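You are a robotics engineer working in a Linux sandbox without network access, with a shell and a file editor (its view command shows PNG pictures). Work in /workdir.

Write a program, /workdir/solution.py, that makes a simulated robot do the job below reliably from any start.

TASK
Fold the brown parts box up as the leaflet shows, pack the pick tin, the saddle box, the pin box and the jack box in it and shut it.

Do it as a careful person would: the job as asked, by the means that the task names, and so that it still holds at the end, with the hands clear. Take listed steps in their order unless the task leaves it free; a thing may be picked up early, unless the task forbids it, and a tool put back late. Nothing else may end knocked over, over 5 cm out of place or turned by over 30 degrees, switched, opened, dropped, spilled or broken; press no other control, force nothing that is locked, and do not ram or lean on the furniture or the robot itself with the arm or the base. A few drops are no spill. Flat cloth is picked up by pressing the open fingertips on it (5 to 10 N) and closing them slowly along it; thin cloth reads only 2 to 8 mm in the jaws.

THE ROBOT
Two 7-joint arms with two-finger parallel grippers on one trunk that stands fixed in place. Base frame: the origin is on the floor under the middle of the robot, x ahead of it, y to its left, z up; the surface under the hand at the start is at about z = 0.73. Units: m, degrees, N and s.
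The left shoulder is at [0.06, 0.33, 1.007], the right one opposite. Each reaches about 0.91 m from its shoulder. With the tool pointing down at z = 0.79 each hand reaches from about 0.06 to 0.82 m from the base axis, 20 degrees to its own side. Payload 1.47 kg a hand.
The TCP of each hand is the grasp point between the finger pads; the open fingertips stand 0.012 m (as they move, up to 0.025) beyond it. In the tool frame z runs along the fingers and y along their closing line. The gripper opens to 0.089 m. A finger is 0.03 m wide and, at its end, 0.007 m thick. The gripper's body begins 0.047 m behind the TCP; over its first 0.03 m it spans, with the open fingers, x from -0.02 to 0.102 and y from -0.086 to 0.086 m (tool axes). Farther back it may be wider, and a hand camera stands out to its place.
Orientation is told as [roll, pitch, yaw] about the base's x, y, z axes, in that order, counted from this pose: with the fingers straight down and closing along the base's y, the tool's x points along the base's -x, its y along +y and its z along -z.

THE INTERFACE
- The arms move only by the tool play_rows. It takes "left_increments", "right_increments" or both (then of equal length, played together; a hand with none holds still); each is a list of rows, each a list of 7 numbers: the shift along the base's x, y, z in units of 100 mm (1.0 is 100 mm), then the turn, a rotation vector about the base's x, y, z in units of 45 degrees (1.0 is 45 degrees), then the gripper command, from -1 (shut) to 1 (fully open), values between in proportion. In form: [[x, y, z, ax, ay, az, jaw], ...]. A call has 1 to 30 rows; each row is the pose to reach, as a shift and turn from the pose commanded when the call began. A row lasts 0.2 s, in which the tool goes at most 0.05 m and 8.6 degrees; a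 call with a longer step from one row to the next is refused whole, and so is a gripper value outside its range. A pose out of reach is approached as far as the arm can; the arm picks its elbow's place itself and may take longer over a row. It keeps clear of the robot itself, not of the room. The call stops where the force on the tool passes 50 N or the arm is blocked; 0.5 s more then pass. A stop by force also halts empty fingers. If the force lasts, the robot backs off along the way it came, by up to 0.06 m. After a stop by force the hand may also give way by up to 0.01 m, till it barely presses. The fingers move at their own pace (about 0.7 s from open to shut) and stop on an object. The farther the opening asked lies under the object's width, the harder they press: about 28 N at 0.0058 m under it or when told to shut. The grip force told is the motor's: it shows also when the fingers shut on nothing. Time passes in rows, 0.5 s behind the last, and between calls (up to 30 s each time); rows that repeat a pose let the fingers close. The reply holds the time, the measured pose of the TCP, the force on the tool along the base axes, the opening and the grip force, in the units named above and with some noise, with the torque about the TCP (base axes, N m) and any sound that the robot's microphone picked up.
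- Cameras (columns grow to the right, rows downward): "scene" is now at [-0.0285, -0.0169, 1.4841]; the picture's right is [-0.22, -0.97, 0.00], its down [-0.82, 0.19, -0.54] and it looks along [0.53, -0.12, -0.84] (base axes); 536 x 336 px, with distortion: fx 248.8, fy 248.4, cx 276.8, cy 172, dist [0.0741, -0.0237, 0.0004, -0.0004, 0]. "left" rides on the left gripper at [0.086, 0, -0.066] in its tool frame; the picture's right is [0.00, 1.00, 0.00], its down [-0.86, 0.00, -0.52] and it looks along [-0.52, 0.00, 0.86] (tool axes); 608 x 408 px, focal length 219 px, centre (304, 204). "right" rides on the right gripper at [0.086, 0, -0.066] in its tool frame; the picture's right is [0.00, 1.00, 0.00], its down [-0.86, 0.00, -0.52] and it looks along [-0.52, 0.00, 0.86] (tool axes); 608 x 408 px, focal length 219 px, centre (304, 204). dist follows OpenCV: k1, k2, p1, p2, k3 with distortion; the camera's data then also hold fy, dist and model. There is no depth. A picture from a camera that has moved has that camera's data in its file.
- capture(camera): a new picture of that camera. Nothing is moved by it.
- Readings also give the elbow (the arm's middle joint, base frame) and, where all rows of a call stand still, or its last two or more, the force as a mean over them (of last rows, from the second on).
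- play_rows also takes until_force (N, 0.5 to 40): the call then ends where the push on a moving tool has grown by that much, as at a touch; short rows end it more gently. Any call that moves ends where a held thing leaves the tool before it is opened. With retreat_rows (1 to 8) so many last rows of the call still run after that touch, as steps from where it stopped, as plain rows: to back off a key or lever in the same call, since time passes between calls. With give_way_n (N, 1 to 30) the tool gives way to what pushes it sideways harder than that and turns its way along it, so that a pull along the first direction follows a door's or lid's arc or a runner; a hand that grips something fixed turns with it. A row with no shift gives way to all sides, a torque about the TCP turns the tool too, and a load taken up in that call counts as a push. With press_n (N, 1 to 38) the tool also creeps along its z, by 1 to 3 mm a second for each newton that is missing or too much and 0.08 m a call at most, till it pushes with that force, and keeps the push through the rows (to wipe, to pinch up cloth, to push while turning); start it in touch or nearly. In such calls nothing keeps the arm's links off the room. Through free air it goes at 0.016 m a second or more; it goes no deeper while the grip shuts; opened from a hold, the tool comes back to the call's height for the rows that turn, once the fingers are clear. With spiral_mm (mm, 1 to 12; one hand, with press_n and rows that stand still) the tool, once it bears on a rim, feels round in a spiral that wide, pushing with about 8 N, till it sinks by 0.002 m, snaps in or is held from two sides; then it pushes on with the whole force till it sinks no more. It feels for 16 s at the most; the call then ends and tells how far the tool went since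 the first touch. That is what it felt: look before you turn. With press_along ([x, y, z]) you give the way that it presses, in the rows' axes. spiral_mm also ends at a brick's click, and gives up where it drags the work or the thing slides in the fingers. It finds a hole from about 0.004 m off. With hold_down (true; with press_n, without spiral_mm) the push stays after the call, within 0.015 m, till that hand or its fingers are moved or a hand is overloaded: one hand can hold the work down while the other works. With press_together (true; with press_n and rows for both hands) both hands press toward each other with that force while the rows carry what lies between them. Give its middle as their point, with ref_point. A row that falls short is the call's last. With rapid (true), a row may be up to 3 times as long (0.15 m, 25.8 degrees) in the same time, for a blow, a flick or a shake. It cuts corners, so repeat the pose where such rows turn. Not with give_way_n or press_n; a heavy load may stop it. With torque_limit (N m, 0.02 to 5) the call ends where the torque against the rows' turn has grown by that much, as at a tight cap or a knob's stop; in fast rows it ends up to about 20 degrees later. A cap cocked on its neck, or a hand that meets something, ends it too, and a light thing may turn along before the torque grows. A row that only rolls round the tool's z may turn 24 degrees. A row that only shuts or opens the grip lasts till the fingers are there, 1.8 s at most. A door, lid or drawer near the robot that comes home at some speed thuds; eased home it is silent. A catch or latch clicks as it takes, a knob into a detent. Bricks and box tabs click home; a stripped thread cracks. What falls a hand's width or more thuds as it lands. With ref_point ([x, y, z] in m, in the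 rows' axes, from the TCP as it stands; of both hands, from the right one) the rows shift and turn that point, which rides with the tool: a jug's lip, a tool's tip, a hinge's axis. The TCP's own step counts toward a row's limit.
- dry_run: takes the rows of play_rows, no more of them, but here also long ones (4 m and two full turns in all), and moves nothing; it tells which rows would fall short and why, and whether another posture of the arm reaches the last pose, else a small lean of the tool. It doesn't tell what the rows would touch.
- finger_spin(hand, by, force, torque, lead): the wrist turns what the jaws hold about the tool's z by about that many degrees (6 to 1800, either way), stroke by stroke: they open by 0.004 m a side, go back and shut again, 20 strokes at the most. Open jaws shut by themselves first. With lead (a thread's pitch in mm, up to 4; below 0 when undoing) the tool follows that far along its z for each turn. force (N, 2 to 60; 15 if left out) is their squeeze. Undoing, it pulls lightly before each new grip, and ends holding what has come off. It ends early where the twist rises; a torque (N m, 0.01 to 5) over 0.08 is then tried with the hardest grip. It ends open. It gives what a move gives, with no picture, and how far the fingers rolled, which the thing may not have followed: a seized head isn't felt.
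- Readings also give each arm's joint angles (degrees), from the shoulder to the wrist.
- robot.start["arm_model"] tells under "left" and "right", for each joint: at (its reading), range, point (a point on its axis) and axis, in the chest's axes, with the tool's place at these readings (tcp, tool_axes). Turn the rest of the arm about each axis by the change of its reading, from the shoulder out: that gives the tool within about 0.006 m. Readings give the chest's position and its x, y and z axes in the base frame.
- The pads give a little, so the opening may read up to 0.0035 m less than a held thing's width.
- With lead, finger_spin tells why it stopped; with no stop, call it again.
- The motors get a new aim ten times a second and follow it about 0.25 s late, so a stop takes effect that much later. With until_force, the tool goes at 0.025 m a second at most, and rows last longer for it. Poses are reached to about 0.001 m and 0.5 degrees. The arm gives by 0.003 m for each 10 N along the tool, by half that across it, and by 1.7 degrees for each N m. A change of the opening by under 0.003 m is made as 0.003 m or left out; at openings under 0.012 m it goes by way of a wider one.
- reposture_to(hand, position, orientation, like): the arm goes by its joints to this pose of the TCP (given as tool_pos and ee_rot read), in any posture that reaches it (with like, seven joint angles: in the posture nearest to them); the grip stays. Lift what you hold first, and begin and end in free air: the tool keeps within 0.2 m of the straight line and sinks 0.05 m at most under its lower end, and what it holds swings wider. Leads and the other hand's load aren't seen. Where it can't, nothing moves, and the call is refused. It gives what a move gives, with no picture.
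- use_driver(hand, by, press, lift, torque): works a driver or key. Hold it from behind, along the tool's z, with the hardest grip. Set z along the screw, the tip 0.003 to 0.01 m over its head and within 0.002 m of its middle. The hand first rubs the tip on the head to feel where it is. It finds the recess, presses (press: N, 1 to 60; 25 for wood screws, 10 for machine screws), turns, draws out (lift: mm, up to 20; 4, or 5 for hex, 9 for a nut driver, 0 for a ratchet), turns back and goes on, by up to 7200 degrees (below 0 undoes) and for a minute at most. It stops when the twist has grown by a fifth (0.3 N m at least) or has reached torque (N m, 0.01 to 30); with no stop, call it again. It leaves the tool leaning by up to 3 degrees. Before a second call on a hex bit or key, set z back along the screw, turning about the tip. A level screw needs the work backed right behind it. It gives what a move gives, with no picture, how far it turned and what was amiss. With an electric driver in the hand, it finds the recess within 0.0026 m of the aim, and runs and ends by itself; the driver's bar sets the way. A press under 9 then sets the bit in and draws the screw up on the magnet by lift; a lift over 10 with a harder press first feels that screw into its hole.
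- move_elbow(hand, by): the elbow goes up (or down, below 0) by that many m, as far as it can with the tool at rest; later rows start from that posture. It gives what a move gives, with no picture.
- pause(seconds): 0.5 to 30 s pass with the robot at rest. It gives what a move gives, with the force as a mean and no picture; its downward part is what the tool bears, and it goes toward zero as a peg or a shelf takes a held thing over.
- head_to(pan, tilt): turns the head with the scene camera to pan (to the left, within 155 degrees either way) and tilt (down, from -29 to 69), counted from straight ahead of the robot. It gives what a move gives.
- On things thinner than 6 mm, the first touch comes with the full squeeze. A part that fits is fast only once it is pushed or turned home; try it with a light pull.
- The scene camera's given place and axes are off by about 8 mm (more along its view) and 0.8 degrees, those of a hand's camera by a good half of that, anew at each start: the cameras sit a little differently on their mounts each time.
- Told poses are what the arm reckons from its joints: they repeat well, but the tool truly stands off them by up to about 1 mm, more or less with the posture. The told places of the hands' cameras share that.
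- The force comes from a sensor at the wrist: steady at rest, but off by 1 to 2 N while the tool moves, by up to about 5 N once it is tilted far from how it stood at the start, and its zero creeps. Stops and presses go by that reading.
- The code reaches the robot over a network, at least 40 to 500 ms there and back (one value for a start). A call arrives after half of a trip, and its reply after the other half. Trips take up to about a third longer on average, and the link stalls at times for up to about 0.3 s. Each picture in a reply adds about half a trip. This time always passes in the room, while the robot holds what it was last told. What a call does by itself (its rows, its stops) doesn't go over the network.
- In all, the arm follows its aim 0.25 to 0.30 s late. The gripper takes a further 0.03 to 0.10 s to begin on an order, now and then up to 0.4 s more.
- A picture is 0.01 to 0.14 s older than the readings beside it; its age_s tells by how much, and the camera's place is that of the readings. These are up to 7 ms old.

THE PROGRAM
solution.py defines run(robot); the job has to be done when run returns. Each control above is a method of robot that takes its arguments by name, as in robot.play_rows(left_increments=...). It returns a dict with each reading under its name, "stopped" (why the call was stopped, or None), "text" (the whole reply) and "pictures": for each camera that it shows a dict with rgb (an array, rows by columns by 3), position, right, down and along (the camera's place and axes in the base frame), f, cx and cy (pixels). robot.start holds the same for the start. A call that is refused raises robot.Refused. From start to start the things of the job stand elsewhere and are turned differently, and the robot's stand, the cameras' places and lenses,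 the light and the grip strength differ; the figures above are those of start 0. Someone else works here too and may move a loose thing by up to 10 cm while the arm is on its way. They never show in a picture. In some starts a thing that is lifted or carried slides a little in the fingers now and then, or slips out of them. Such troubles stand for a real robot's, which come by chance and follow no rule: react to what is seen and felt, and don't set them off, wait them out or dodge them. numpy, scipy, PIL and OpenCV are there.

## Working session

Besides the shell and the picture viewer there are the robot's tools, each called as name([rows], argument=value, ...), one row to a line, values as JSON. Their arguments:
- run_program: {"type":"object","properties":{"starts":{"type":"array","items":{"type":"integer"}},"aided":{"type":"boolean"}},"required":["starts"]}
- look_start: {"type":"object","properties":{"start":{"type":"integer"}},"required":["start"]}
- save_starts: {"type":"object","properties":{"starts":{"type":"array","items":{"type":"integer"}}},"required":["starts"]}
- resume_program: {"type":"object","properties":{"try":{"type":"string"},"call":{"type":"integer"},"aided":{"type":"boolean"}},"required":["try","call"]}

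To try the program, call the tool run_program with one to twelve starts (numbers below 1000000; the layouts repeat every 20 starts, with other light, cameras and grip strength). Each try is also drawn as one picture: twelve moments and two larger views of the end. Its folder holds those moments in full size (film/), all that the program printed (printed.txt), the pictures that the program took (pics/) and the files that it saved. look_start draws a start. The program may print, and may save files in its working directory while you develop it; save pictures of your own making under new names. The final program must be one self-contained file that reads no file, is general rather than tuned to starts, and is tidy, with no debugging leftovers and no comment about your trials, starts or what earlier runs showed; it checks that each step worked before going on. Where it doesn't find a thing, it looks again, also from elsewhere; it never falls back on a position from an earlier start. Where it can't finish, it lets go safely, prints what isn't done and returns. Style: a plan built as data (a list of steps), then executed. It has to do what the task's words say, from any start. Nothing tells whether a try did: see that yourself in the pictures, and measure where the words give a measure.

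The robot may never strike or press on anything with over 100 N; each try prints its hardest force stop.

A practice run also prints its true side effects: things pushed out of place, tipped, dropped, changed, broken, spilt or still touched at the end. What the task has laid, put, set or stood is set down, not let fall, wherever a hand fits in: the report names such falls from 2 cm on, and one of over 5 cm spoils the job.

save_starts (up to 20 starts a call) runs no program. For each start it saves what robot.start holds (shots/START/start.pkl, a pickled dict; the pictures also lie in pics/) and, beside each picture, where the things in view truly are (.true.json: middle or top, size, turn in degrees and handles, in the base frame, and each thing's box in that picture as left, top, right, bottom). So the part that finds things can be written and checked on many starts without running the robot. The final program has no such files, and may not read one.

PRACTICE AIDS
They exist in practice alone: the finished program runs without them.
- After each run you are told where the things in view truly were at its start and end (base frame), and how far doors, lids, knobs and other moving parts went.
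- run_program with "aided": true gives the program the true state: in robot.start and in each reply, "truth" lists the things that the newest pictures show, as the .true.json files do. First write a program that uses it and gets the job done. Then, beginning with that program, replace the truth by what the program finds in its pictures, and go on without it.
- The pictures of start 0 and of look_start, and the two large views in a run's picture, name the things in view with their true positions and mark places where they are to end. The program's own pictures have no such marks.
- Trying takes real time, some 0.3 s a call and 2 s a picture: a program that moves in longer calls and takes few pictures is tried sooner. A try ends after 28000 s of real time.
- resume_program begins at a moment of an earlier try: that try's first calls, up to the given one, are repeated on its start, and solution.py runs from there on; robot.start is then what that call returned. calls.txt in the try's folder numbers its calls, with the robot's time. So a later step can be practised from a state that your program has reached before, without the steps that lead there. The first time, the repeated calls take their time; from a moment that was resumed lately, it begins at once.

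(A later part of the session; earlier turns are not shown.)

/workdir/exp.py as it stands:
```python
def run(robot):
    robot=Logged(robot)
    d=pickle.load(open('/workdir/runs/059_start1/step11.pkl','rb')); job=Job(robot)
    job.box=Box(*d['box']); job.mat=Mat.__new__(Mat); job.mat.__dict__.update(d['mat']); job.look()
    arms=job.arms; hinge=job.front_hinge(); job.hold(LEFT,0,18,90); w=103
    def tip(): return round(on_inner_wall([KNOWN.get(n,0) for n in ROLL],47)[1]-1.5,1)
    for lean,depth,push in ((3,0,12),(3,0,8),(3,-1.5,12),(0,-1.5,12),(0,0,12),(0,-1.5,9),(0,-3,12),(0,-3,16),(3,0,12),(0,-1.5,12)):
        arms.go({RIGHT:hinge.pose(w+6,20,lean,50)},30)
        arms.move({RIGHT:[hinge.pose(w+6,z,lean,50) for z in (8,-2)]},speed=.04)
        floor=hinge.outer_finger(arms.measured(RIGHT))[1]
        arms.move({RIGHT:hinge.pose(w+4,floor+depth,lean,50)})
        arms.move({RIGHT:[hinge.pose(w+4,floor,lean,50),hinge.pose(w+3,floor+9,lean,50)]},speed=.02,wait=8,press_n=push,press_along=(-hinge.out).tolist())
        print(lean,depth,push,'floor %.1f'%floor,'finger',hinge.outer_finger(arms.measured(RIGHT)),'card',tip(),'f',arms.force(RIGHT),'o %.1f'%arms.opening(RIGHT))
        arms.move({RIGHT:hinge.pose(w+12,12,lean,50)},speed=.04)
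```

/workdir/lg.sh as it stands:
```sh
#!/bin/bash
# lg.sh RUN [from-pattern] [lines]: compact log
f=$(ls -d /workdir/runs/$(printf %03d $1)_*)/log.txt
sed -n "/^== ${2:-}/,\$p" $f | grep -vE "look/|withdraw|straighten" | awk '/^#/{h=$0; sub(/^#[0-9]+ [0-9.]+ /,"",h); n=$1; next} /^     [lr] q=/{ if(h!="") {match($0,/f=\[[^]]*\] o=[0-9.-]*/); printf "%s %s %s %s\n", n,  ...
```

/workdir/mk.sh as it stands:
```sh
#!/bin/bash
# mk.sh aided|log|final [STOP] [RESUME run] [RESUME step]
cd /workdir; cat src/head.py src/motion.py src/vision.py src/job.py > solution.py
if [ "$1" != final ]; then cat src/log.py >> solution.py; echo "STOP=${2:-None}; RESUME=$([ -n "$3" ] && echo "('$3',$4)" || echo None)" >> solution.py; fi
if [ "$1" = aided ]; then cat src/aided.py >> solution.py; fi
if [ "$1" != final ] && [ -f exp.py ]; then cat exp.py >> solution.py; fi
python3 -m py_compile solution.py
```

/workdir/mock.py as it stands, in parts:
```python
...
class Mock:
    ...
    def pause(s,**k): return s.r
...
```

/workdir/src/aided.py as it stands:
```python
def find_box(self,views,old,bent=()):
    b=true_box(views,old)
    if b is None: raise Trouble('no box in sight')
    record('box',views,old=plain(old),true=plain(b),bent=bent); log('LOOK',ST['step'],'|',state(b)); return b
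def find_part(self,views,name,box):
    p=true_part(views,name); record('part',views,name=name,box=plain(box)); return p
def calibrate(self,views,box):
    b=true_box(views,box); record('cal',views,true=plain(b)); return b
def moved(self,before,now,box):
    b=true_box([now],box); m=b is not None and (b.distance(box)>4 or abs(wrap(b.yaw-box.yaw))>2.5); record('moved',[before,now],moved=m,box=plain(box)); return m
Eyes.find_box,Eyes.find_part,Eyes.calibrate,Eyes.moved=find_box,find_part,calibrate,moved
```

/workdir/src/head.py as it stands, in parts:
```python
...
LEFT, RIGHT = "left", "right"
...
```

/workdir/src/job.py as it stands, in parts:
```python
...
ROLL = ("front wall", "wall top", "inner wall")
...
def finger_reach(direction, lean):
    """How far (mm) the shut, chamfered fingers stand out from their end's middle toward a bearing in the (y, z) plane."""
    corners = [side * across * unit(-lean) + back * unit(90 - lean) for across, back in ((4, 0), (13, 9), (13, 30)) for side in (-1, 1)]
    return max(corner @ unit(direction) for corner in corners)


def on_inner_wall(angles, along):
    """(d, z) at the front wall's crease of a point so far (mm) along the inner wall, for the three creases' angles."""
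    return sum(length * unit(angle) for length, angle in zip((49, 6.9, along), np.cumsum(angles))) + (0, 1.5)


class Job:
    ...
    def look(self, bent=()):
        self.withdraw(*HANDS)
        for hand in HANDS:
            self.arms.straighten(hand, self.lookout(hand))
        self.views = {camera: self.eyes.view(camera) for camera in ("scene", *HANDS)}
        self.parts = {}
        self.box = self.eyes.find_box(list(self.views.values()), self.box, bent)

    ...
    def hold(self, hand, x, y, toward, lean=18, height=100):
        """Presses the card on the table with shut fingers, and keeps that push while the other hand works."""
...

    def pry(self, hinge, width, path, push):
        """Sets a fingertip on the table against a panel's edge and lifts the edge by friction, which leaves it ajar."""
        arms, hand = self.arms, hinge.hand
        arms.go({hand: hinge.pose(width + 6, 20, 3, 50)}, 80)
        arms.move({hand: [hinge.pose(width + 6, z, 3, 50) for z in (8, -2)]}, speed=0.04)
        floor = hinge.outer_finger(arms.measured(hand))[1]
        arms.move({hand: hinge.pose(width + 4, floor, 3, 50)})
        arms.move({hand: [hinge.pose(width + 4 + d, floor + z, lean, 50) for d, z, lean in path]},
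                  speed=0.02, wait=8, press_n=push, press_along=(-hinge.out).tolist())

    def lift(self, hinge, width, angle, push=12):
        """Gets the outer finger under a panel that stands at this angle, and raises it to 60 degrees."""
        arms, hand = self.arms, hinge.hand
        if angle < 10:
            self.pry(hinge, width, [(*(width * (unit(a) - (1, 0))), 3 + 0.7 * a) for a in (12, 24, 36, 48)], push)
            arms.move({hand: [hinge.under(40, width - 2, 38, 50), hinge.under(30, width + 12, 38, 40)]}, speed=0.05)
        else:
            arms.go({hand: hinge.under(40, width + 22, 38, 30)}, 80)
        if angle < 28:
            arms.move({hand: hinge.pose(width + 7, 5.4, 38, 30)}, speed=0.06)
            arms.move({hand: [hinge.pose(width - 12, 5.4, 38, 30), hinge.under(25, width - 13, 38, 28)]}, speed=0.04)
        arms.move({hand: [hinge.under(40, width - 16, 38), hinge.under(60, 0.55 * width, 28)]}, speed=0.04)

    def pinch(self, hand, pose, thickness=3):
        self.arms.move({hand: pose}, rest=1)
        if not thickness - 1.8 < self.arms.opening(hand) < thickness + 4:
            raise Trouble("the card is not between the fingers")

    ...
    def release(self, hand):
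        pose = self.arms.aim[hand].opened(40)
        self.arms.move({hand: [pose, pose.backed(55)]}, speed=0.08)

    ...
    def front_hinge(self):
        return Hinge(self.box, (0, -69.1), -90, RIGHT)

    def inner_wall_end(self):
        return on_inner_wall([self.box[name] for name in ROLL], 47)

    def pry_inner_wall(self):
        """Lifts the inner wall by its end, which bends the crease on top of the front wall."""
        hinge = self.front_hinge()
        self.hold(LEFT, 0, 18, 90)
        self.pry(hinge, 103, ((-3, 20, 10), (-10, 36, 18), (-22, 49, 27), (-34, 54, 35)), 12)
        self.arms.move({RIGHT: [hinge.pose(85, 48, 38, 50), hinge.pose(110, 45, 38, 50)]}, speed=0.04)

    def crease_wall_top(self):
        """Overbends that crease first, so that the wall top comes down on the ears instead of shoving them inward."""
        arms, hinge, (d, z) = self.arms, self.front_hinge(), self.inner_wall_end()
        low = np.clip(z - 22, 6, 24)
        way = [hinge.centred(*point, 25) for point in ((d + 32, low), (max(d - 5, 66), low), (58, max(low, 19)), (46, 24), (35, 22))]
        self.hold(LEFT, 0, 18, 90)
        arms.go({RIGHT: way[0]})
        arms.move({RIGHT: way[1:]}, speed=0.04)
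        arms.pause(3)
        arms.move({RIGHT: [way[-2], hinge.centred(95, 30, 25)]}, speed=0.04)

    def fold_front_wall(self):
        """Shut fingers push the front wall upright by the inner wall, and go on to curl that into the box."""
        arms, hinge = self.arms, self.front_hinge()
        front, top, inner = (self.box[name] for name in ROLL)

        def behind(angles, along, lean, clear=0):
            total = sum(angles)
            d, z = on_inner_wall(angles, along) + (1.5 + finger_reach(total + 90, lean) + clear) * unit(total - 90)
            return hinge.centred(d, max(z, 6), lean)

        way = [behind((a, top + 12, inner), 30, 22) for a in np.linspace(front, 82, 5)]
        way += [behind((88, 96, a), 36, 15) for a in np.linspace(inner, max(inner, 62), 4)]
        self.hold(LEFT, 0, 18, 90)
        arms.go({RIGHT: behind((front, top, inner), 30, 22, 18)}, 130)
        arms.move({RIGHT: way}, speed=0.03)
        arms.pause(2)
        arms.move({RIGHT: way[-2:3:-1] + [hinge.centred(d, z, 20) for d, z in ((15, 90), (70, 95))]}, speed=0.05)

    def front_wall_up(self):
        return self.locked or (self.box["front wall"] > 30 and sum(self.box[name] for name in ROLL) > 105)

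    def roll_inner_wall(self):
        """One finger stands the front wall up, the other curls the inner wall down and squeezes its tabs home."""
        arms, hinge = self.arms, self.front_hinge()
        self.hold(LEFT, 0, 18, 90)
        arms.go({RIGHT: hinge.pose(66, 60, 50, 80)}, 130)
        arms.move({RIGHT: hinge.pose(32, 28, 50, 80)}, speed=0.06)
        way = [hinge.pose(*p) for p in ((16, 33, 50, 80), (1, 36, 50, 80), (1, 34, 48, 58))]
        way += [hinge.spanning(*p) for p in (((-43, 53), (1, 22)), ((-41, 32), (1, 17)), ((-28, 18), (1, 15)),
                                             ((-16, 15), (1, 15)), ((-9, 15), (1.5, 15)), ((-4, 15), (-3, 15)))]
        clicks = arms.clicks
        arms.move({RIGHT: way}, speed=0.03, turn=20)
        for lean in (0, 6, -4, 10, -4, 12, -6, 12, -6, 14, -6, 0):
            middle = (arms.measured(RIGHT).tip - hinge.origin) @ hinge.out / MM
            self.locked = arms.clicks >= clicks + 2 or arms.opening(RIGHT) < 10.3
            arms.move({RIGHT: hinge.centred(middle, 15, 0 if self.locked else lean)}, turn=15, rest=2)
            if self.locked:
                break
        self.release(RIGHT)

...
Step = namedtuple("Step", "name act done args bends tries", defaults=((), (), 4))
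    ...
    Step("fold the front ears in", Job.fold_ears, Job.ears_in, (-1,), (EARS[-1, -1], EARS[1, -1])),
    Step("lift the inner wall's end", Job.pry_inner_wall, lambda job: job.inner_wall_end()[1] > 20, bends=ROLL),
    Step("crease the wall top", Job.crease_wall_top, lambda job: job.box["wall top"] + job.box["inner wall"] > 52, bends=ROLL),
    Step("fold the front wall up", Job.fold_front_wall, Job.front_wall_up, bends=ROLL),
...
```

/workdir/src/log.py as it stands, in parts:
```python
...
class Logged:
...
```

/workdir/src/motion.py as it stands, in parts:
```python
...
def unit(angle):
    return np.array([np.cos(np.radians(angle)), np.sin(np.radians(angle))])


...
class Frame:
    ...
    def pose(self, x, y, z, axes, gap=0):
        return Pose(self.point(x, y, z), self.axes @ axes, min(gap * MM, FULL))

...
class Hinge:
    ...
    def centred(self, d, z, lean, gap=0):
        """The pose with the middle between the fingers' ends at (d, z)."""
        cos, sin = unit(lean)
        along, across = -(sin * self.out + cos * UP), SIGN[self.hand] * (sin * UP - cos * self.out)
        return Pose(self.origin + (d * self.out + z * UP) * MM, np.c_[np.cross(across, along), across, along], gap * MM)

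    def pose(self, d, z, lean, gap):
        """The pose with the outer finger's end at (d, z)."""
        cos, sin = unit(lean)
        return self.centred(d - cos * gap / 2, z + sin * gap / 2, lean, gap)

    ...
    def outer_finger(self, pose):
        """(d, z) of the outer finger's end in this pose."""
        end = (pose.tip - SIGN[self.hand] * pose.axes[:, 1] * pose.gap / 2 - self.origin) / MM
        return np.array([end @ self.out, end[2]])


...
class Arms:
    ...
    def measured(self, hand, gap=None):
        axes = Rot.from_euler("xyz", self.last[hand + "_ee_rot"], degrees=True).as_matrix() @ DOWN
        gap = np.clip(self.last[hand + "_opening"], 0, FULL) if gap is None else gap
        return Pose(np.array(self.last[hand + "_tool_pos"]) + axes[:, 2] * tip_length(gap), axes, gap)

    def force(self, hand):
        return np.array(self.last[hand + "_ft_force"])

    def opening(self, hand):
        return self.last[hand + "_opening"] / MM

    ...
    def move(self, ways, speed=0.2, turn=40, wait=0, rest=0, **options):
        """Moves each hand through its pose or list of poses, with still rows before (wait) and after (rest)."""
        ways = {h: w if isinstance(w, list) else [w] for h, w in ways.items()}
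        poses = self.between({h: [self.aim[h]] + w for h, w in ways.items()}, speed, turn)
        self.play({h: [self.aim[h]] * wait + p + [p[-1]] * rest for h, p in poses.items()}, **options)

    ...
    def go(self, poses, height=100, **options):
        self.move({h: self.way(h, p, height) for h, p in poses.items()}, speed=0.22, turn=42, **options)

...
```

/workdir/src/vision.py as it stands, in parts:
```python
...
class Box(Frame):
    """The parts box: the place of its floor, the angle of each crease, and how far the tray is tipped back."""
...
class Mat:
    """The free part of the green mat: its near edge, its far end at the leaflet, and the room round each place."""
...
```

```bash
cd /workdir && sed -i 's/for lean,depth,push in .*/for lean,depth,push in ((6,0,12),(6,-1.5,12),(6,-1.5,16),(9,0,12),(9,-1.5,12),(9,-1.5,16),(6,-2.5,12),(6,-1.5,9),(12,-1.5,12),(6,-1.5,12),(9,-2.5,12),(6,0,12)):/' exp.py && ./mk.sh aided
```

```text
(no output)
```

resume_program(try="059_start1", call=183, aided=true)

```text
start 1: the program ran to its end; ended at 478 s after 69 calls; force stops 0; side effects: parts box is still touched; picture: runs/065_start1/film.png
truly, at the start (base frame, m): brown parts box middle [0.481, 0.037, 0.732], turned -60.0 degrees; pick tin middle [0.571, -0.25, 0.738], turned -93.0 degrees; brown parts box inside top [0.483, 0.038, 0.733], turned -60.0 degrees; saddle box middle [0.619, -0.321, 0.738], turned -168.0 degrees; pin box middle [0.548, -0.131, 0.738], turned 57.0 degrees; jack box middle [0.715, -0.15, 0.739], turned 170.0 degrees; brown parts box left side middle [0.425, 0.133, 0.732], turned to -0.0 degrees (shut 90.0, open 0.0); brown parts box left back ear middle [0.506, 0.18, 0.732], turned to -0.0 degrees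 (shut 90.0, open 0.0); thumb nut middle [0.608, -0.622, 0.896], turned -90.0 degrees; brown parts box left front ear middle [0.343, 0.085, 0.732], turned to -0.0 degrees (shut 90.0, open 0.0); brown parts box back wall middle [0.562, 0.084, 0.732], turned to -0.1 degrees (shut 90.0, open 0.0); brown parts box front wall middle [0.4, -0.01, 0.732], turned to -0.0 degrees (shut 90.0, open 0.0); thumb nut middle [0.664, -0.622, 0.896], turned -90.0 degrees; brown parts box wall top middle [0.376, -0.025, 0.732], turned to 0.0 degrees (shut 90.0, open 0.0); brown parts box left lid wing middle [0.59, 0.217, 0.731], turned to 0.0 degrees (shut 90.0, open 0.0); brown parts box inner wall middle [0.353, -0.038, 0.732], turned to 0.0 degrees (shut 90.0, open 0.0)
truly, at the end (base frame, m): brown parts box middle [0.449, 0.021, 0.731], turned -1.0 degrees; pick tin middle [0.471, -0.344, 0.738], turned -90.0 degrees; brown parts box inside top [0.449, 0.023, 0.733], turned -1.0 degrees; saddle box middle [0.619, -0.321, 0.738], turned -168.0 degrees; pin box middle [0.381, -0.346, 0.738], turned 90.0 degrees; jack box middle [0.381, -0.435, 0.739], turned 180.0 degrees; brown parts box inner wall middle [0.448, -0.128, 0.733], turned to 0.9 degrees (shut 90.0, open 0.0); brown parts box wall top middle [0.448, -0.101, 0.732], turned to 0.8 degrees (shut 90.0, open 0.0); brown parts box back wall middle [0.45, 0.115, 0.731], turned to 0.2 degrees (shut 90.0, open 0.0); brown parts box front wall middle [0.448, -0.073, 0.732], turned to 0.3 degrees (shut 90.0, open 0.0); brown parts box left back ear middle [0.387, 0.094, 0.759], turned to 76.9 degrees (shut 90.0, open 0.0); brown parts box right back ear middle [0.512, 0.093, 0.758], turned to 75.4 degrees (shut 90.0, open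 0.0); brown parts box left side middle [0.36, 0.022, 0.756], turned to 83.7 degrees (shut 90.0, open 0.0); brown parts box right side middle [0.538, 0.02, 0.756], turned to 84.1 degrees (shut 90.0, open 0.0); brown parts box left front ear middle [0.387, -0.051, 0.759], turned to 76.2 degrees (shut 90.0, open 0.0); brown parts box right front ear middle [0.509, -0.052, 0.759], turned to 76.4 degrees (shut 90.0, open 0.0)
truly, parts that move: brown parts box left side turns from 90 (shut) to 0 (open) degrees: -0 at the start, -0 to 83.7 on the way, 83.7 at the end; brown parts box left back ear turns from 90 (shut) to 0 (open) degrees: -0 at the start, -0 to 77 on the way, 76.9 at the end; brown parts box left front ear turns from 90 (shut) to 0 (open) degrees: -0 at the start, -0 to 76.4 on the way, 76.2 at the end; brown parts box back wall turns from 90 (shut) to 0 (open) degrees: -0.1 at the start, -0.1 to 0.2 on the way, 0.2 at the end; brown parts box front wall turns from 90 (shut) to 0 (open) degrees: -0 at the start, -0 to 3.5 on the way, 0.3 at the end; brown parts box wall top turns from 90 (shut) to 0 (open) degrees: 0 at the start, 0 to 5.2 on the way, 0.8 at the end; brown parts box left lid wing turns from 90 (shut) to 0 (open) degrees: 0 at the start, 0 to 0 on the way, 0 at the end; brown parts box inner wall turns from 90 (shut) to 0 (open) degrees: 0 at the start, 0 to 5 on the way, 0.9 at the end
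6 0 12 floor 0.0 finger [100.8   9. ] card 8.6 f [ -0.7 -10.2   0.9] o 52.4
6 -1.5 12 floor 0.3 finger [100.9   8.7] card 10.3 f [  0.6 -10.9   0.6] o 52.4
6 -1.5 16 floor 1.8 finger [50.1 12.5] card 0.0 f [-0.4  0.1  0. ] o 50.3
9 0 12 floor 0.3 finger [99.9  8.2] card 8.0 f [  0.  -12.    1.1] o 52.7
9 -1.5 12 floor 0.6 finger [99.7  9.5] card 11.8 f [  0.5 -11.5   0.7] o 52.7
9 -1.5 16 floor 0.6 finger [98.  10.6] card 11.6 f [ -0.4 -15.2   1.8] o 52.4
6 -2.5 12 floor 0.4 finger [98.4  9.6] card 11.4 f [  0.5 -11.1   1. ] o 52.0
6 -1.5 9 floor -0.0 finger [98.5  8.8] card 10.5 f [ 0.8 -8.7  0.3] o 51.7
12 -1.5 12 floor 0.6 finger [98.4  9.1] card 10.5 f [  1.1 -12.2   1.1] o 52.4
6 -1.5 12 floor 0.3 finger [98.3 10.6] card 12.2 f [  0.1 -12.5   1.6] o 52.4
9 -2.5 12 floor 0.7 finger [98.6  9.2] card 10.6 f [  0.  -11.8   1.1] o 52.4
6 0 12 floor 0.3 finger [98.5  9.5] card 11.3 f [ -1.  -12.2   1. ] o 52.4
```

```bash
cd /workdir && rm exp.py
python3 - <<'E'
s=open('src/job.py').read()
old=s[s.index("    def pry(self"):s.index("    def lift(self")]
new='''    def pry(self, hinge, width, path, push=12):
        """Sets a fingertip on the table against a panel's edge and lifts the edge by friction along a path."""
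        arms, hand = self.arms, hinge.hand
        arms.go({hand: hinge.pose(width + 7, 20, 9, 50)}, 80)
        arms.move({hand: [hinge.pose(width + 7, z, 9, 50) for z in (8, -2)]}, speed=0.04)
        floor = hinge.outer_finger(arms.measured(hand))[1]
        arms.move({hand: hinge.pose(width + 5, floor - 1.5, 9, 50)})
        arms.move({hand: [hinge.pose(width + 5 + d, floor + z, lean, 50) for d, z, lean in path]},
                  speed=0.02, wait=9, press_n=push, press_along=(-hinge.out).tolist())

'''
s=s.replace(old,new)
s=s.replace("3 + 0.7 * a) for a in (12, 24, 36, 48)], push)","9 + 0.55 * a) for a in (12, 24, 36, 48)], push)")
s=s.replace("hinge.pose(width + 7, 5.4, 38, 30)","hinge.pose(width + 8, 4, 38, 30)").replace("hinge.pose(width - 12, 5.4, 38, 30)","hinge.pose(width - 12, 4, 38, 30)")
old=s[s.index("    def pry_inner_wall(self"):s.index("    def front_wall_up(")]
new='''    def crease_wall_top(self):
        """Bends this crease first, so that the wall top will come down on the ears instead of shoving them inward."""
        arms, hinge, (d, z) = self.arms, self.front_hinge(), self.inner_wall_end()
        self.hold(LEFT, 0, 18, 90)
        if z < 24:
            self.pry(hinge, 103, ((-2, 12, 12), (-6, 24, 16), (-20, 25, 16)))
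        else:
            arms.go({RIGHT: hinge.pose(d + 10, z - 10, 16, 50)})
        arms.move({RIGHT: [hinge.pose(66, 26, 16, 50), hinge.pose(53, 30, 16, 50)]}, speed=0.03, rest=3)
        arms.move({RIGHT: [hinge.pose(100, 24, 30, 50), hinge.pose(105, 60, 30, 50)]}, speed=0.05)

    def fold_front_wall(self):
        """Shut fingers push the front wall upright by the inner wall, and go on to curl that into the box."""
        arms, hinge = self.arms, self.front_hinge()
        front, top, inner = (self.box[name] for name in ROLL)

        def behind(angles, along, lean, clear=0):
            total = sum(angles)
            d, z = on_inner_wall(angles, along) + (1.5 + finger_reach(total + 90, lean) + clear) * unit(total - 90)
            return hinge.centred(d, max(z, 6), lean)

        way = [behind((front, a, inner), 20, 22) for a in np.linspace(top, max(top, 88 - inner), 3)]
        way += [behind((a, 84, 10), 22, 22) for a in np.linspace(front, 80, 5)[1:]]
        way += [behind((88, 96, a), 34, 15) for a in (10, 28, 45, 62)]
        self.hold(LEFT, 0, 18, 90)
        arms.go({RIGHT: behind((front, top, inner), 45, 22, 14)}, 130)
        arms.move({RIGHT: way}, speed=0.03)
        arms.pause(2)
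        arms.move({RIGHT: way[-2:5:-1] + [hinge.centred(d, z, 20) for d, z in ((-10, 80), (15, 90), (70, 95))]}, speed=0.05)

'''
s=s.replace(old,new)
s=s.replace('''    Step("lift the inner wall's end", Job.pry_inner_wall, lambda job: job.inner_wall_end()[1] > 20, bends=ROLL),
''','')
s=s.replace('job.box["wall top"] + job.box["inner wall"] > 52, bends=ROLL)','job.inner_wall_end()[1] > 28, bends=ROLL, tries=6)')
open('src/job.py','w').write(s)
E
./mk.sh aided 15 059_start1 11
```

```text
(no output)
```

resume_program(try="059_start1", call=183, aided=true)

```text
start 1: the program ran to its end; ended at 600 s after 125 calls; force stops 0; side effects: none; picture: runs/066_start1/film.png
truly, at the start (base frame, m): brown parts box middle [0.481, 0.037, 0.732], turned -60.0 degrees; pick tin middle [0.571, -0.25, 0.738], turned -93.0 degrees; brown parts box inside top [0.483, 0.038, 0.733], turned -60.0 degrees; saddle box middle [0.619, -0.321, 0.738], turned -168.0 degrees; pin box middle [0.548, -0.131, 0.738], turned 57.0 degrees; jack box middle [0.715, -0.15, 0.739], turned 170.0 degrees; brown parts box left side middle [0.425, 0.133, 0.732], turned to -0.0 degrees (shut 90.0, open 0.0); brown parts box left back ear middle [0.506, 0.18, 0.732], turned to -0.0 degrees (shut 90.0, open 0.0); thumb nut middle [0.608, -0.622, 0.896], turned -90.0 degrees; brown parts box left front ear middle [0.343, 0.085, 0.732], turned to -0.0 degrees (shut 90.0, open 0.0); brown parts box back wall middle [0.562, 0.084, 0.732], turned to -0.1 degrees (shut 90.0, open 0.0); brown parts box front wall middle [0.4, -0.01, 0.732], turned to -0.0 degrees (shut 90.0, open 0.0); thumb nut middle [0.664, -0.622, 0.896], turned -90.0 degrees; brown parts box wall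 top middle [0.376, -0.025, 0.732], turned to 0.0 degrees (shut 90.0, open 0.0); brown parts box left lid wing middle [0.59, 0.217, 0.731], turned to 0.0 degrees (shut 90.0, open 0.0); brown parts box inner wall middle [0.353, -0.038, 0.732], turned to 0.0 degrees (shut 90.0, open 0.0)
truly, at the end (base frame, m): brown parts box middle [0.432, 0.032, 0.731], turned -1.0 degrees; pick tin middle [0.471, -0.344, 0.738], turned -90.0 degrees; brown parts box inside top [0.432, 0.034, 0.733], turned -1.0 degrees; saddle box middle [0.619, -0.321, 0.738], turned -168.0 degrees; pin box middle [0.381, -0.346, 0.738], turned 90.0 degrees; jack box middle [0.381, -0.435, 0.739], turned 180.0 degrees; brown parts box inner wall middle [0.43, -0.047, 0.786], turned to 71.9 degrees (shut 90.0, open 0.0); brown parts box wall top middle [0.43, -0.069, 0.773], turned to 32.6 degrees (shut 90.0, open 0.0); brown parts box right front ear middle [0.489, -0.037, 0.757], turned to 85.2 degrees (shut 90.0, open 0.0); brown parts box lid flap middle [0.437, 0.298, 0.732], turned to -0.0 degrees (shut 90.0, open 0.0); brown parts box front wall middle [0.43, -0.053, 0.751], turned to 50.7 degrees (shut 90.0, open 0.0); brown parts box right lid wing middle [0.536, 0.215, 0.732], turned to 0.3 degrees (shut 90.0, open 0.0); brown parts box lid middle [0.436, 0.214, 0.732], turned to -0.1 degrees (shut 90.0, open 0.0); brown parts box left front ear middle [0.372, -0.035, 0.757], turned to 85.1 degrees (shut 90.0, open 0.0); folded teal t-shirt middle [0.633, 0.483, 0.761], turned -89.0 degrees; brown parts box right side middle [0.519, 0.03, 0.756], turned to 87.4 degrees (shut 90.0, open 0.0)
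truly, parts that move: brown parts box left side turns from 90 (shut) to 0 (open) degrees: -0 at the start, -0 to 87.8 on the way, 87.3 at the end; brown parts box left back ear turns from 90 (shut) to 0 (open) degrees: -0 at the start, -0 to 77 on the way, 76.8 at the end; brown parts box left front ear turns from 90 (shut) to 0 (open) degrees: -0 at the start, -0 to 99.6 on the way, 85.1 at the end; brown parts box back wall turns from 90 (shut) to 0 (open) degrees: -0.1 at the start, -0.1 to 0.2 on the way, 0 at the end; brown parts box front wall turns from 90 (shut) to 0 (open) degrees: -0 at the start, -0.1 to 92.1 on the way, 50.7 at the end; brown parts box wall top turns from 90 (shut) to 0 (open) degrees: 0 at the start, -0.4 to 59.1 on the way, 32.6 at the end; brown parts box left lid wing turns from 90 (shut) to 0 (open) degrees: 0 at the start, 0 to 0 on the way, 0 at the end; brown parts box inner wall turns from 90 (shut) to 0 (open) degrees: 0 at the start, 0 to 122.7 on the way, 71.9 at the end
FAILED roll the inner wall into its slots
sim 598 calls 308
```

```bash
cd /workdir && ./lg.sh 66 crease 200 | grep -vE "hold" | head -70
```

```text
== crease the wall top (after call 187)
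     T LS=84 LBE=77 RBE=76 [447, 18, 732, 0.0, 0]
#193 crease_wall_top/pry/go    r f=[-0.2, 0.9, 0.5] o=50.3
#194 crease_wall_top/pry    r f=[-0.3, -1.0, 5.2] o=50.7
#195 crease_wall_top/pry    r f=[-0.5, -2.6, 5.1] o=50.7
#196 crease_wall_top/pry ['press_n', 'press_along']   r f=[-1.4, -16.6, 7.0] o=52.7
     T WT=15 IW=18 [449, 20, 731, 0.0, 0]
#197 crease_wall_top    r f=[-0.1, -2.5, 3.2] o=50.3
     T WT=8 IW=90 [450, 26, 731, 0.0, 0]
#198 crease_wall_top    r f=[0.5, 1.0, 1.0] o=49.6
     T WT=1 IW=47 [450, 26, 731, 0.0, 0]
LOOK crease the wall top | (445,23,-0) IW=47
== fold the front wall up (after call 204)
#210 fold_front_wall/go    r f=[0.3, 0.9, 0.6] o=0.0
#211 fold_front_wall    r f=[0.2, 0.4, 1.1] o=0.0
     T FW=11 WT=-0 IW=50 [447, 22, 731, 0.0, 0]
#212 fold_front_wall    r f=[-0.1, 0.5, 0.6] o=0.0
#213 <module>/fold_front_wall/pause ['seconds']   l f=[-0.1, 0.0, 27.2] o=0.0
#214 fold_front_wall    r f=[-0.3, 1.0, 0.7] o=0.0
LOOK fold the front wall up | (443,25,-0) FW=11 IW=50
#227 fold_front_wall/go    r f=[0.1, 0.8, 1.2] o=0.0
#228 fold_front_wall    r f=[-1.0, -5.7, 13.7] o=0.0
     T LS=79 RS=79 LFE=100 RFE=100 FW=92 WT=10 IW=84 [445, 24, 731, 0.0, 0]
#229 fold_front_wall    r f=[-11.1, -6.0, 46.3] o=0.0
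     T IW=89 [445, 24, 731, 0.0, 0]
#230 <module>/fold_front_wall/pause ['seconds']   l f=[-1.1, 0.4, 29.4] o=0.0
     T LS=84 RS=84 LFE=90 RFE=90 FW=90 WT=20 IW=115 [445, 24, 731, 0.0, 0]
#231 fold_front_wall    r f=[0.3, 1.0, 0.7] o=0.0
     T LFE=83 RFE=83 FW=50 WT=7 IW=61 [445, 24, 731, 0.0, 0]
LOOK fold the front wall up | (440,26,-1) LFE=82 FW=49 WT=7 IW=61 RFE=82
== roll the inner wall into its slots (after call 238)
#244 roll_inner_wall/go    r f=[0.9, 1.8, 2.0] o=79.9
#245 roll_inner_wall    r f=[1.1, 1.7, 1.8] o=79.9
#246 roll_inner_wall    r f=[-1.8, 6.3, 11.1] o=26.5
     T LFE=90 RFE=90 FW=89 WT=33 IW=116 [442, 25, 731, -1.0, 0]
#247 roll_inner_wall    r f=[-4.4, -11.8, 14.1] o=17.7
     T WT=41 IW=123 [442, 25, 731, -1.0, 0]
#248 roll_inner_wall    r f=[-0.1, -6.0, 8.0] o=11.2
     T WT=53 [442, 25, 731, -1.0, 0]
#249 roll_inner_wall    r f=[-0.9, -7.0, 7.0] o=9.9
     T WT=59 IW=120 [442, 25, 731, -1.0, 0]
#250 roll_inner_wall    r f=[0.9, -1.8, 3.8] o=9.2
#251 roll_inner_wall/release    r f=[0.1, 0.4, 0.2] o=40.5
     T LFE=85 RFE=85 FW=51 WT=31 IW=71 [442, 25, 731, -1.0, 0]
LOOK roll the inner wall into its slots | (438,27,-1) LS=87 LFE=85 WT=31 IW=71 RS=87 RFE=85
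#264 roll_inner_wall/go    r f=[0.9, 1.8, 1.8] o=79.9
#265 roll_inner_wall    r f=[1.0, 1.8, 1.9] o=79.9
#266 roll_inner_wall    r f=[-0.7, -3.6, 4.4] o=9.2
     T LFE=90 RFE=90 FW=91 WT=57 IW=122 [439, 26, 731, -1.0, 0]
#267 roll_inner_wall    r f=[-0.5, -2.1, 4.3] o=9.2
#268 roll_inner_wall/release    r f=[-0.3, 0.3, 0.1] o=39.4
     T LFE=85 RFE=86 FW=51 WT=32 IW=72 [439, 26, 731, -1.0, 0]
LOOK roll the inner wall into its slots | (436,29,-1) 
#281 roll_inner_wall/go    r f=[0.8, 1.9, 2.0] o=79.9
#282 roll_inner_wall    r f=[0.6, 2.0, 1.7] o=79.9
#283 roll_inner_wall    r f=[-1.5, -4.5, 5.8] o=9.2
     T LFE=90 RFE=90 FW=91 WT=56 IW=123 [438, 28, 731, -1.0, 0]
#284 roll_inner_wall    r f=[-1.2, -3.3, 6.1] o=9.2
     T WT=59 IW=121 [438, 28, 731, -1.0, 0]
#285 roll_inner_wall/release    r f=[-0.3, 0.4, -0.1] o=39.4
     T LFE=85 RFE=85 FW=51 WT=32 IW=72 [438, 28, 731, -1.0, 0]
LOOK roll the inner wall into its slots | (434,30,-1) 
#298 roll_inner_wall/go    r f=[0.9, 2.2, 1.6] o=79.9
#299 roll_inner_wall    r f=[0.6, 2.5, 1.8] o=79.9
#300 roll_inner_wall    r f=[-0.5, -3.8, 4.3] o=9.2
     T LFE=90 RFE=90 FW=91 WT=57 IW=122 [436, 29, 731, -1.0, 0]
#301 roll_inner_wall    r f=[-0.6, -2.1, 4.2] o=9.2
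#302 roll_inner_wall/release    r f=[-0.1, 0.3, -0.5] o=40.5
     T LFE=85 RFE=85 FW=51 WT=33 IW=72 [436, 29, 731, -1.0, 0]
LOOK roll the inner wall into its slots | (432,32,-1) 
```

```bash
cd /workdir
python3 - <<'E'
s=open('src/job.py').read()
old=s[s.index("    def crease_wall_top(self"):s.index("    def fold_front_wall(")]
new='''    def crease_wall_top(self):
        """Bends this crease first, so that the wall top will come down on the ears instead of shoving them inward."""
        arms, hinge = self.arms, self.front_hinge()

        def astride(angles, gap=0):
            return hinge.centred(*on_inner_wall(angles, 24), 90 - sum(angles), gap)

        self.hold(LEFT, 0, 18, 90)
        if self.inner_wall_end()[1] < 16:
            self.pry(hinge, 103, ((-2, 12, 12), (-7, 26, 18), (-15, 38, 26)), 9)
            arms.move({RIGHT: [hinge.pose(100, 34, 38, 50), hinge.pose(114, 22, 38, 40)]}, speed=0.04)
        else:
            arms.go({RIGHT: hinge.pose(120, 35, 38, 40)})
        arms.move({RIGHT: hinge.pose(113, 4, 38, 30)}, speed=0.06)
        arms.move({RIGHT: [hinge.pose(*p) for p in ((92, 4, 38, 30), (76, 24, 42, 26), (65, 40, 38, 24))]}, speed=0.05)
        self.pinch(RIGHT, astride((19, 27, 6)))
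        way = [astride(angles) for angles in ((12, 48, 3), (10, 68, 2), (10, 88, 2))]
        arms.move({RIGHT: way}, speed=0.04, turn=25, rest=8, carrying=True)
        arms.move({RIGHT: astride((5, 52, 2))}, speed=0.04, turn=25, carrying=True)
        self.release(RIGHT)

'''
s=s.replace(old,new)
s=s.replace("self.locked = arms.clicks >= clicks + 2 or arms.opening(RIGHT) < 10.3","self.locked = arms.clicks >= clicks + 2")
open('src/job.py','w').write(s)
E
./mk.sh aided 14 059_start1 11
```

```text
(no output)
```

resume_program(try="059_start1", call=183, aided=true)

```text
start 1: the program ran to its end; ended at 519 s after 88 calls; force stops 4, the hardest at 54 N; side effects: none; picture: runs/067_start1/film.png
truly, at the start (base frame, m): brown parts box middle [0.481, 0.037, 0.732], turned -60.0 degrees; pick tin middle [0.571, -0.25, 0.738], turned -93.0 degrees; brown parts box inside top [0.483, 0.038, 0.733], turned -60.0 degrees; saddle box middle [0.619, -0.321, 0.738], turned -168.0 degrees; pin box middle [0.548, -0.131, 0.738], turned 57.0 degrees; jack box middle [0.715, -0.15, 0.739], turned 170.0 degrees; brown parts box left side middle [0.425, 0.133, 0.732], turned to -0.0 degrees (shut 90.0, open 0.0); brown parts box left back ear middle [0.506, 0.18, 0.732], turned to -0.0 degrees (shut 90.0, open 0.0); thumb nut middle [0.608, -0.622, 0.896], turned -90.0 degrees; brown parts box left front ear middle [0.343, 0.085, 0.732], turned to -0.0 degrees (shut 90.0, open 0.0); brown parts box back wall middle [0.562, 0.084, 0.732], turned to -0.1 degrees (shut 90.0, open 0.0); brown parts box front wall middle [0.4, -0.01, 0.732], turned to -0.0 degrees (shut 90.0, open 0.0); thumb nut middle [0.664, -0.622, 0.896], turned -90.0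 degrees; brown parts box wall top middle [0.376, -0.025, 0.732], turned to 0.0 degrees (shut 90.0, open 0.0); brown parts box left lid wing middle [0.59, 0.217, 0.731], turned to 0.0 degrees (shut 90.0, open 0.0); brown parts box inner wall middle [0.353, -0.038, 0.732], turned to 0.0 degrees (shut 90.0, open 0.0)
truly, at the end (base frame, m): brown parts box middle [0.458, 0.022, 0.731], turned 0.0 degrees; pick tin middle [0.471, -0.344, 0.738], turned -90.0 degrees; brown parts box inside top [0.458, 0.024, 0.733], turned 0.0 degrees; saddle box middle [0.619, -0.321, 0.738], turned -168.0 degrees; pin box middle [0.381, -0.346, 0.738], turned 90.0 degrees; jack box middle [0.381, -0.435, 0.739], turned 180.0 degrees; brown parts box inner wall middle [0.458, -0.074, 0.8], turned to 43.0 degrees (shut 90.0, open 0.0); brown parts box wall top middle [0.458, -0.078, 0.774], turned to 7.7 degrees (shut 90.0, open 0.0); brown parts box right front ear middle [0.521, -0.049, 0.761], turned to 79.8 degrees (shut 90.0, open 0.0); brown parts box front wall middle [0.458, -0.062, 0.751], turned to 53.0 degrees (shut 90.0, open 0.0); brown parts box lid flap middle [0.457, 0.288, 0.732], turned to -0.0 degrees (shut 90.0, open 0.0); brown parts box right lid wing middle [0.557, 0.208, 0.732], turned to 0.3 degrees (shut 90.0, open 0.0); brown parts box left front ear middle [0.396, -0.049, 0.761], turned to 79.8 degrees (shut 90.0, open 0.0); folded teal t-shirt middle [0.633, 0.483, 0.761], turned -89.0 degrees; brown parts box lid middle [0.457, 0.204, 0.732], turned to -0.0 degrees (shut 90.0, open 0.0); brown parts box right side middle [0.549, 0.022, 0.756], turned to 79.7 degrees (shut 90.0, open 0.0)
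truly, parts that move: brown parts box left side turns from 90 (shut) to 0 (open) degrees: -0 at the start, -0 to 83.7 on the way, 79.6 at the end; brown parts box left back ear turns from 90 (shut) to 0 (open) degrees: -0 at the start, -0 to 77 on the way, 76.8 at the end; brown parts box left front ear turns from 90 (shut) to 0 (open) degrees: -0 at the start, -0 to 113.4 on the way, 79.8 at the end; brown parts box back wall turns from 90 (shut) to 0 (open) degrees: -0.1 at the start, -0.1 to 0.3 on the way, 0 at the end; brown parts box front wall turns from 90 (shut) to 0 (open) degrees: -0 at the start, -0 to 94.1 on the way, 53 at the end; brown parts box wall top turns from 90 (shut) to 0 (open) degrees: 0 at the start, 0 to 17.8 on the way, 7.7 at the end; brown parts box left lid wing turns from 90 (shut) to 0 (open) degrees: 0 at the start, 0 to 0 on the way, 0 at the end; brown parts box inner wall turns from 90 (shut) to 0 (open) degrees: 0 at the start, -0.4 to 81.7 on the way, 43 at the end
fold the front wall up: stopped in row 10 (right hand): the force on the tool passed its limit at 52 N (the readings are from after the stop); the commanded pose is now the measured one
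fold the front wall up: stopped in row 30 (right hand): the force on the tool passed its limit at 54 N (the readings are from after the stop); the commanded pose is now the measured one
fold the front wall up: stopped in row 30 (right hand): the force on the tool passed its limit at 52 N (the readings are from after the stop); the commanded pose is now the measured one
fold the front wall up: stopped in row 29 (right hand): the force on the tool passed its limit at 53 N (the readings are from after the stop); the commanded pose is now the measured one
FAILED fold the front wall up
sim 517 calls 271
```

```bash
cd /workdir && ./lg.sh 67 crease 200 | grep -vE "hold" | head -60
```

```text
== crease the wall top (after call 187)
     T LS=84 LBE=77 RBE=76 [447, 18, 732, 0.0, 0]
#193 crease_wall_top/pry/go    r f=[-0.1, 0.8, 0.5] o=50.3
#194 crease_wall_top/pry    r f=[-1.3, -0.2, 5.1] o=50.7
#195 crease_wall_top/pry    r f=[-1.3, -1.6, 5.1] o=50.7
#196 crease_wall_top/pry ['press_n', 'press_along']   r f=[-1.2, -8.7, 4.4] o=52.0
     T FW=7 WT=17 IW=15 [448, 18, 731, 0.0, 0]
#197 crease_wall_top    r f=[0.4, 1.3, 1.5] o=40.5
     T FW=0 WT=2 IW=-0 [448, 18, 731, 0.0, 0]
#198 crease_wall_top    r f=[-0.3, 0.4, 4.5] o=30.3
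#199 crease_wall_top    r f=[0.8, -2.1, 2.4] o=24.1
     T FW=4 WT=13 IW=50 [451, 27, 731, 0.0, 0]
#200 crease_wall_top/pinch    r f=[-0.2, -6.1, 1.4] o=3.7
     T FW=10 WT=10 IW=35 [451, 26, 731, 0.0, 0]
#201 crease_wall_top    r f=[0.2, -5.1, 1.3] o=3.1
     T FW=3 WT=16 IW=82 [451, 26, 731, 0.0, 0]
#202 crease_wall_top    r f=[0.0, -5.5, 2.1] o=3.1
     T FW=-0 WT=6 IW=55 [451, 26, 731, 0.0, 0]
#203 crease_wall_top/release    r f=[0.3, 1.2, 0.8] o=40.1
     T IW=43 [451, 26, 731, 0.0, 0]
LOOK crease the wall top | (446,24,0) WT=5 IW=42
== fold the front wall up (after call 209)
#215 fold_front_wall/go    r f=[-0.1, 0.7, 1.3] o=0.0
#216 fold_front_wall    r f=[-0.7, -2.5, 7.0] o=0.0
     T LS=79 RS=79 LFE=113 RFE=114 FW=94 WT=16 IW=72 [448, 23, 731, 0.0, 0]
#217 fold_front_wall  stopped in row 10 (right hand): the force on the tool r f=[-0.1, -0.6, 3.3] o=0.0
     T LFE=95 RFE=95 FW=91 IW=77 [449, 24, 731, 0.0, 0]
#218 let_go    r f=[0.3, 0.3, 0.6] o=0.0
     T LFE=79 RFE=79 FW=50 WT=7 IW=43 [449, 24, 731, 0.0, 0]
#219 let_go    l f=[0.3, 0.2, 0.1] o=0.0
LOOK fold the front wall up | (449,24,-0) LS=80 LFE=79 FW=50 RS=80
#232 fold_front_wall/go    r f=[0.2, 1.2, 0.9] o=0.0
#233 fold_front_wall  stopped in row 30 (right hand): the force on the tool r f=[-0.9, -0.7, 4.4] o=0.0
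     T LFE=100 RFE=100 FW=92 WT=17 IW=76 [452, 23, 731, 0.0, 0]
#234 let_go    r f=[0.3, 0.7, 0.6] o=0.0
     T LFE=80 RFE=80 FW=52 WT=7 IW=43 [452, 23, 731, 0.0, 0]
#235 let_go    l f=[0.2, -0.1, 0.2] o=0.0
LOOK fold the front wall up | (452,23,0) 
#247 fold_front_wall/go    r f=[0.4, 0.9, 0.8] o=0.0
#248 fold_front_wall  stopped in row 30 (right hand): the force on the tool r f=[-0.3, -1.5, 4.2] o=0.0
     T LFE=100 RFE=100 FW=92 WT=17 IW=75 [455, 23, 731, 0.0, 0]
#249 let_go    r f=[0.2, 0.7, 0.4] o=0.0
     T LFE=80 RFE=80 FW=53 WT=7 IW=43 [455, 22, 731, 0.0, 0]
#250 let_go    l f=[0.4, 0.3, -0.2] o=0.0
LOOK fold the front wall up | (455,23,0) RFE=80
#262 fold_front_wall/go    r f=[0.1, 1.0, 1.1] o=0.0
#263 fold_front_wall  stopped in row 29 (right hand): the force on the tool r f=[-0.4, -1.0, 4.8] o=0.0
     T LFE=100 RFE=100 FW=92 WT=18 IW=75 [458, 22, 731, 0.0, 0]
#264 let_go    r f=[0.1, 0.6, 0.5] o=0.0
     T LFE=80 RFE=80 FW=53 WT=8 IW=43 [458, 22, 731, 0.0, 0]
#265 let_go    l f=[0.2, 0.6, 0.1] o=0.0
LOOK fold the front wall up | (458,22,0) FW=53 WT=8
```

```bash
cd /workdir && cat > exp.py <<'E'
def run(robot):
    robot=Logged(robot)
    d=pickle.load(open('/workdir/runs/059_start1/step11.pkl','rb')); job=Job(robot)
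    job.box=Box(*d['box']); job.mat=Mat.__new__(Mat); job.mat.__dict__.update(d['mat']); job.look()
    arms=job.arms; hinge=job.front_hinge(); job.hold(LEFT,0,18,90); w=103
    def tip(): return round(on_inner_wall([KNOWN.get(n,0) for n in ROLL],47)[1]-1.5,1)
    A=((0,4,20),(0,7,42)); B=((0,9,12),(0,11,42)); C=((0,9,12),(0,5,42)); D=((0,14,12),(0,8,48))
    for name,path,depth,push in (('A',A,-1.5,9),('B',B,-1.5,9),('C',C,-1.5,9),('D',D,-1.5,9),('A',A,-2.5,12),('B',B,-2.5,12),('C',C,-2.5,12),('A',A,-1.5,7),('C',C,-1.5,7),('A',A,0,9),('C',C,0,9)):
        lean=9
        arms.go({RIGHT:hinge.pose(w+7,20,lean,50)},30)
        arms.move({RIGHT:[hinge.pose(w+7,z,lean,50) for z in (8,-2)]},speed=.04)
        floor=hinge.outer_finger(arms.measured(RIGHT))[1]
        arms.move({RIGHT:hinge.pose(w+5,floor+depth,lean,50)})
        arms.move({RIGHT:[hinge.pose(w+5+a,floor+z,l,50) for a,z,l in path]},speed=.02,turn=25,wait=9,rest=3,press_n=push,press_along=(-hinge.out).tolist())
        print(name,depth,push,'floor %.1f'%floor,'finger',hinge.outer_finger(arms.measured(RIGHT)),'card',tip(),[round(KNOWN[n]) for n in ROLL],'f',arms.force(RIGHT),'o %.1f'%arms.opening(RIGHT))
        arms.move({RIGHT:hinge.pose(w+14,10,38,50)},speed=.04)
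        arms.move({RIGHT:hinge.pose(w+14,25,lean,50)},speed=.04)
        if tip()>1.5: arms.move({RIGHT:[hinge.centred(95,25,0),hinge.centred(95,0,0)]},speed=.05,rest=3); arms.move({RIGHT:hinge.centred(95,25,0)}); print('   flat',tip())
E
./mk.sh aided
```

```text
(no output)
```

resume_program(try="059_start1", call=183, aided=true)

```text
start 1: the program ran to its end; ended at 544 s after 93 calls; force stops 0; side effects: parts box is still touched; picture: runs/068_start1/film.png
truly, at the start (base frame, m): brown parts box middle [0.481, 0.037, 0.732], turned -60.0 degrees; pick tin middle [0.571, -0.25, 0.738], turned -93.0 degrees; brown parts box inside top [0.483, 0.038, 0.733], turned -60.0 degrees; saddle box middle [0.619, -0.321, 0.738], turned -168.0 degrees; pin box middle [0.548, -0.131, 0.738], turned 57.0 degrees; jack box middle [0.715, -0.15, 0.739], turned 170.0 degrees; brown parts box left side middle [0.425, 0.133, 0.732], turned to -0.0 degrees (shut 90.0, open 0.0); brown parts box left back ear middle [0.506, 0.18, 0.732], turned to -0.0 degrees (shut 90.0, open 0.0); thumb nut middle [0.608, -0.622, 0.896], turned -90.0 degrees; brown parts box left front ear middle [0.343, 0.085, 0.732], turned to -0.0 degrees (shut 90.0, open 0.0); brown parts box back wall middle [0.562, 0.084, 0.732], turned to -0.1 degrees (shut 90.0, open 0.0); brown parts box front wall middle [0.4, -0.01, 0.732], turned to -0.0 degrees (shut 90.0, open 0.0); thumb nut middle [0.664, -0.622, 0.896], turned -90.0 degrees; brown parts box wall top middle [0.376, -0.025, 0.732], turned to 0.0 degrees (shut 90.0, open 0.0); brown parts box left lid wing middle [0.59, 0.217, 0.731], turned to 0.0 degrees (shut 90.0, open 0.0); brown parts box inner wall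 middle [0.353, -0.038, 0.732], turned to 0.0 degrees (shut 90.0, open 0.0)
truly, at the end (base frame, m): brown parts box middle [0.451, 0.022, 0.731], turned 1.0 degrees; pick tin middle [0.471, -0.344, 0.738], turned -90.0 degrees; brown parts box inside top [0.451, 0.024, 0.733], turned 1.0 degrees; saddle box middle [0.619, -0.321, 0.738], turned -168.0 degrees; pin box middle [0.381, -0.346, 0.738], turned 90.0 degrees; jack box middle [0.381, -0.435, 0.739], turned 180.0 degrees; brown parts box inner wall middle [0.453, -0.127, 0.732], turned to 0.1 degrees (shut 90.0, open 0.0); brown parts box wall top middle [0.453, -0.099, 0.732], turned to -0.1 degrees (shut 90.0, open 0.0); brown parts box back wall middle [0.449, 0.116, 0.732], turned to 0.3 degrees (shut 90.0, open 0.0); brown parts box left back ear middle [0.387, 0.093, 0.759], turned to 76.8 degrees (shut 90.0, open 0.0); brown parts box right back ear middle [0.512, 0.096, 0.759], turned to 75.3 degrees (shut 90.0, open 0.0); brown parts box front wall middle [0.452, -0.072, 0.732], turned to -0.0 degrees (shut 90.0, open 0.0); brown parts box left side middle [0.362, 0.021, 0.756], turned to 83.6 degrees (shut 90.0, open 0.0); brown parts box right side middle [0.54, 0.024, 0.756], turned to 84.0 degrees (shut 90.0, open 0.0); brown parts box left front ear middle [0.391, -0.051, 0.759], turned to 76.2 degrees (shut 90.0, open 0.0); brown parts box right front ear middle [0.513, -0.049, 0.759], turned to 76.3 degrees (shut 90.0, open 0.0)
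truly, parts that move: brown parts box left side turns from 90 (shut) to 0 (open) degrees: -0 at the start, -0 to 83.7 on the way, 83.6 at the end; brown parts box left back ear turns from 90 (shut) to 0 (open) degrees: -0 at the start, -0 to 77 on the way, 76.8 at the end; brown parts box left front ear turns from 90 (shut) to 0 (open) degrees: -0 at the start, -0 to 76.4 on the way, 76.2 at the end; brown parts box back wall turns from 90 (shut) to 0 (open) degrees: -0.1 at the start, -0.1 to 0.3 on the way, 0.3 at the end; brown parts box front wall turns from 90 (shut) to 0 (open) degrees: -0 at the start, -0 to 1.3 on the way, -0 at the end; brown parts box wall top turns from 90 (shut) to 0 (open) degrees: 0 at the start, -0.1 to 4.5 on the way, -0.1 at the end; brown parts box left lid wing turns from 90 (shut) to 0 (open) degrees: 0 at the start, 0 to 0 on the way, 0 at the end; brown parts box inner wall turns from 90 (shut) to 0 (open) degrees: 0 at the start, 0 to 4.6 on the way, 0.1 at the end
A -1.5 9 floor 0.4 finger [98.3  6.9] card 5.5 [1, 2, 2] f [-0.1 -9.5  2. ] o 52.4
   flat -0.0
B -1.5 9 floor 0.2 finger [97.2  9.7] card 7.7 [0, 4, 4] f [ -0.7 -11.2   1.9] o 52.4
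   flat 0.0
C -1.5 9 floor 0.2 finger [96.7  4.3] card 2.2 [0, 1, 1] f [ -0.8 -10.4   1.7] o 52.0
   flat -0.0
D -1.5 9 floor 0.3 finger [96.1  7.8] card 5.3 [0, 3, 3] f [ -1.1 -10.5   1.8] o 52.0
   flat -0.0
A -2.5 12 floor 0.6 finger [95.1  7.7] card 5.5 [0, 3, 3] f [  0.1 -12.    1.6] o 52.7
   flat -0.0
B -2.5 12 floor 0.1 finger [94.5  9.9] card 8.0 [0, 4, 5] f [ -1.5 -13.8   3.5] o 52.7
   flat -0.0
C -2.5 12 floor 0.1 finger [95.   4.4] card 2.3 [0, 1, 1] f [ -1.4 -12.8   2.2] o 52.7
   flat -0.0
A -1.5 7 floor 0.4 finger [95.6  7.6] card 5.4 [1, 2, 2] f [-0.4 -7.6  1.9] o 51.7
   flat -0.0
C -1.5 7 floor 0.2 finger [95.9  4.3] card 2.1 [0, 1, 1] f [-0.3 -7.9  2.8] o 51.7
   flat -0.0
A 0 9 floor 0.7 finger [39.8  7.9] card -0.0 [0, 0, 0] f [0.6 1.5 1.5] o 50.0
C 0 9 floor 0.7 finger [40.3  7.1] card -0.0 [0, 0, 0] f [0.5 1.7 3.2] o 50.0
```

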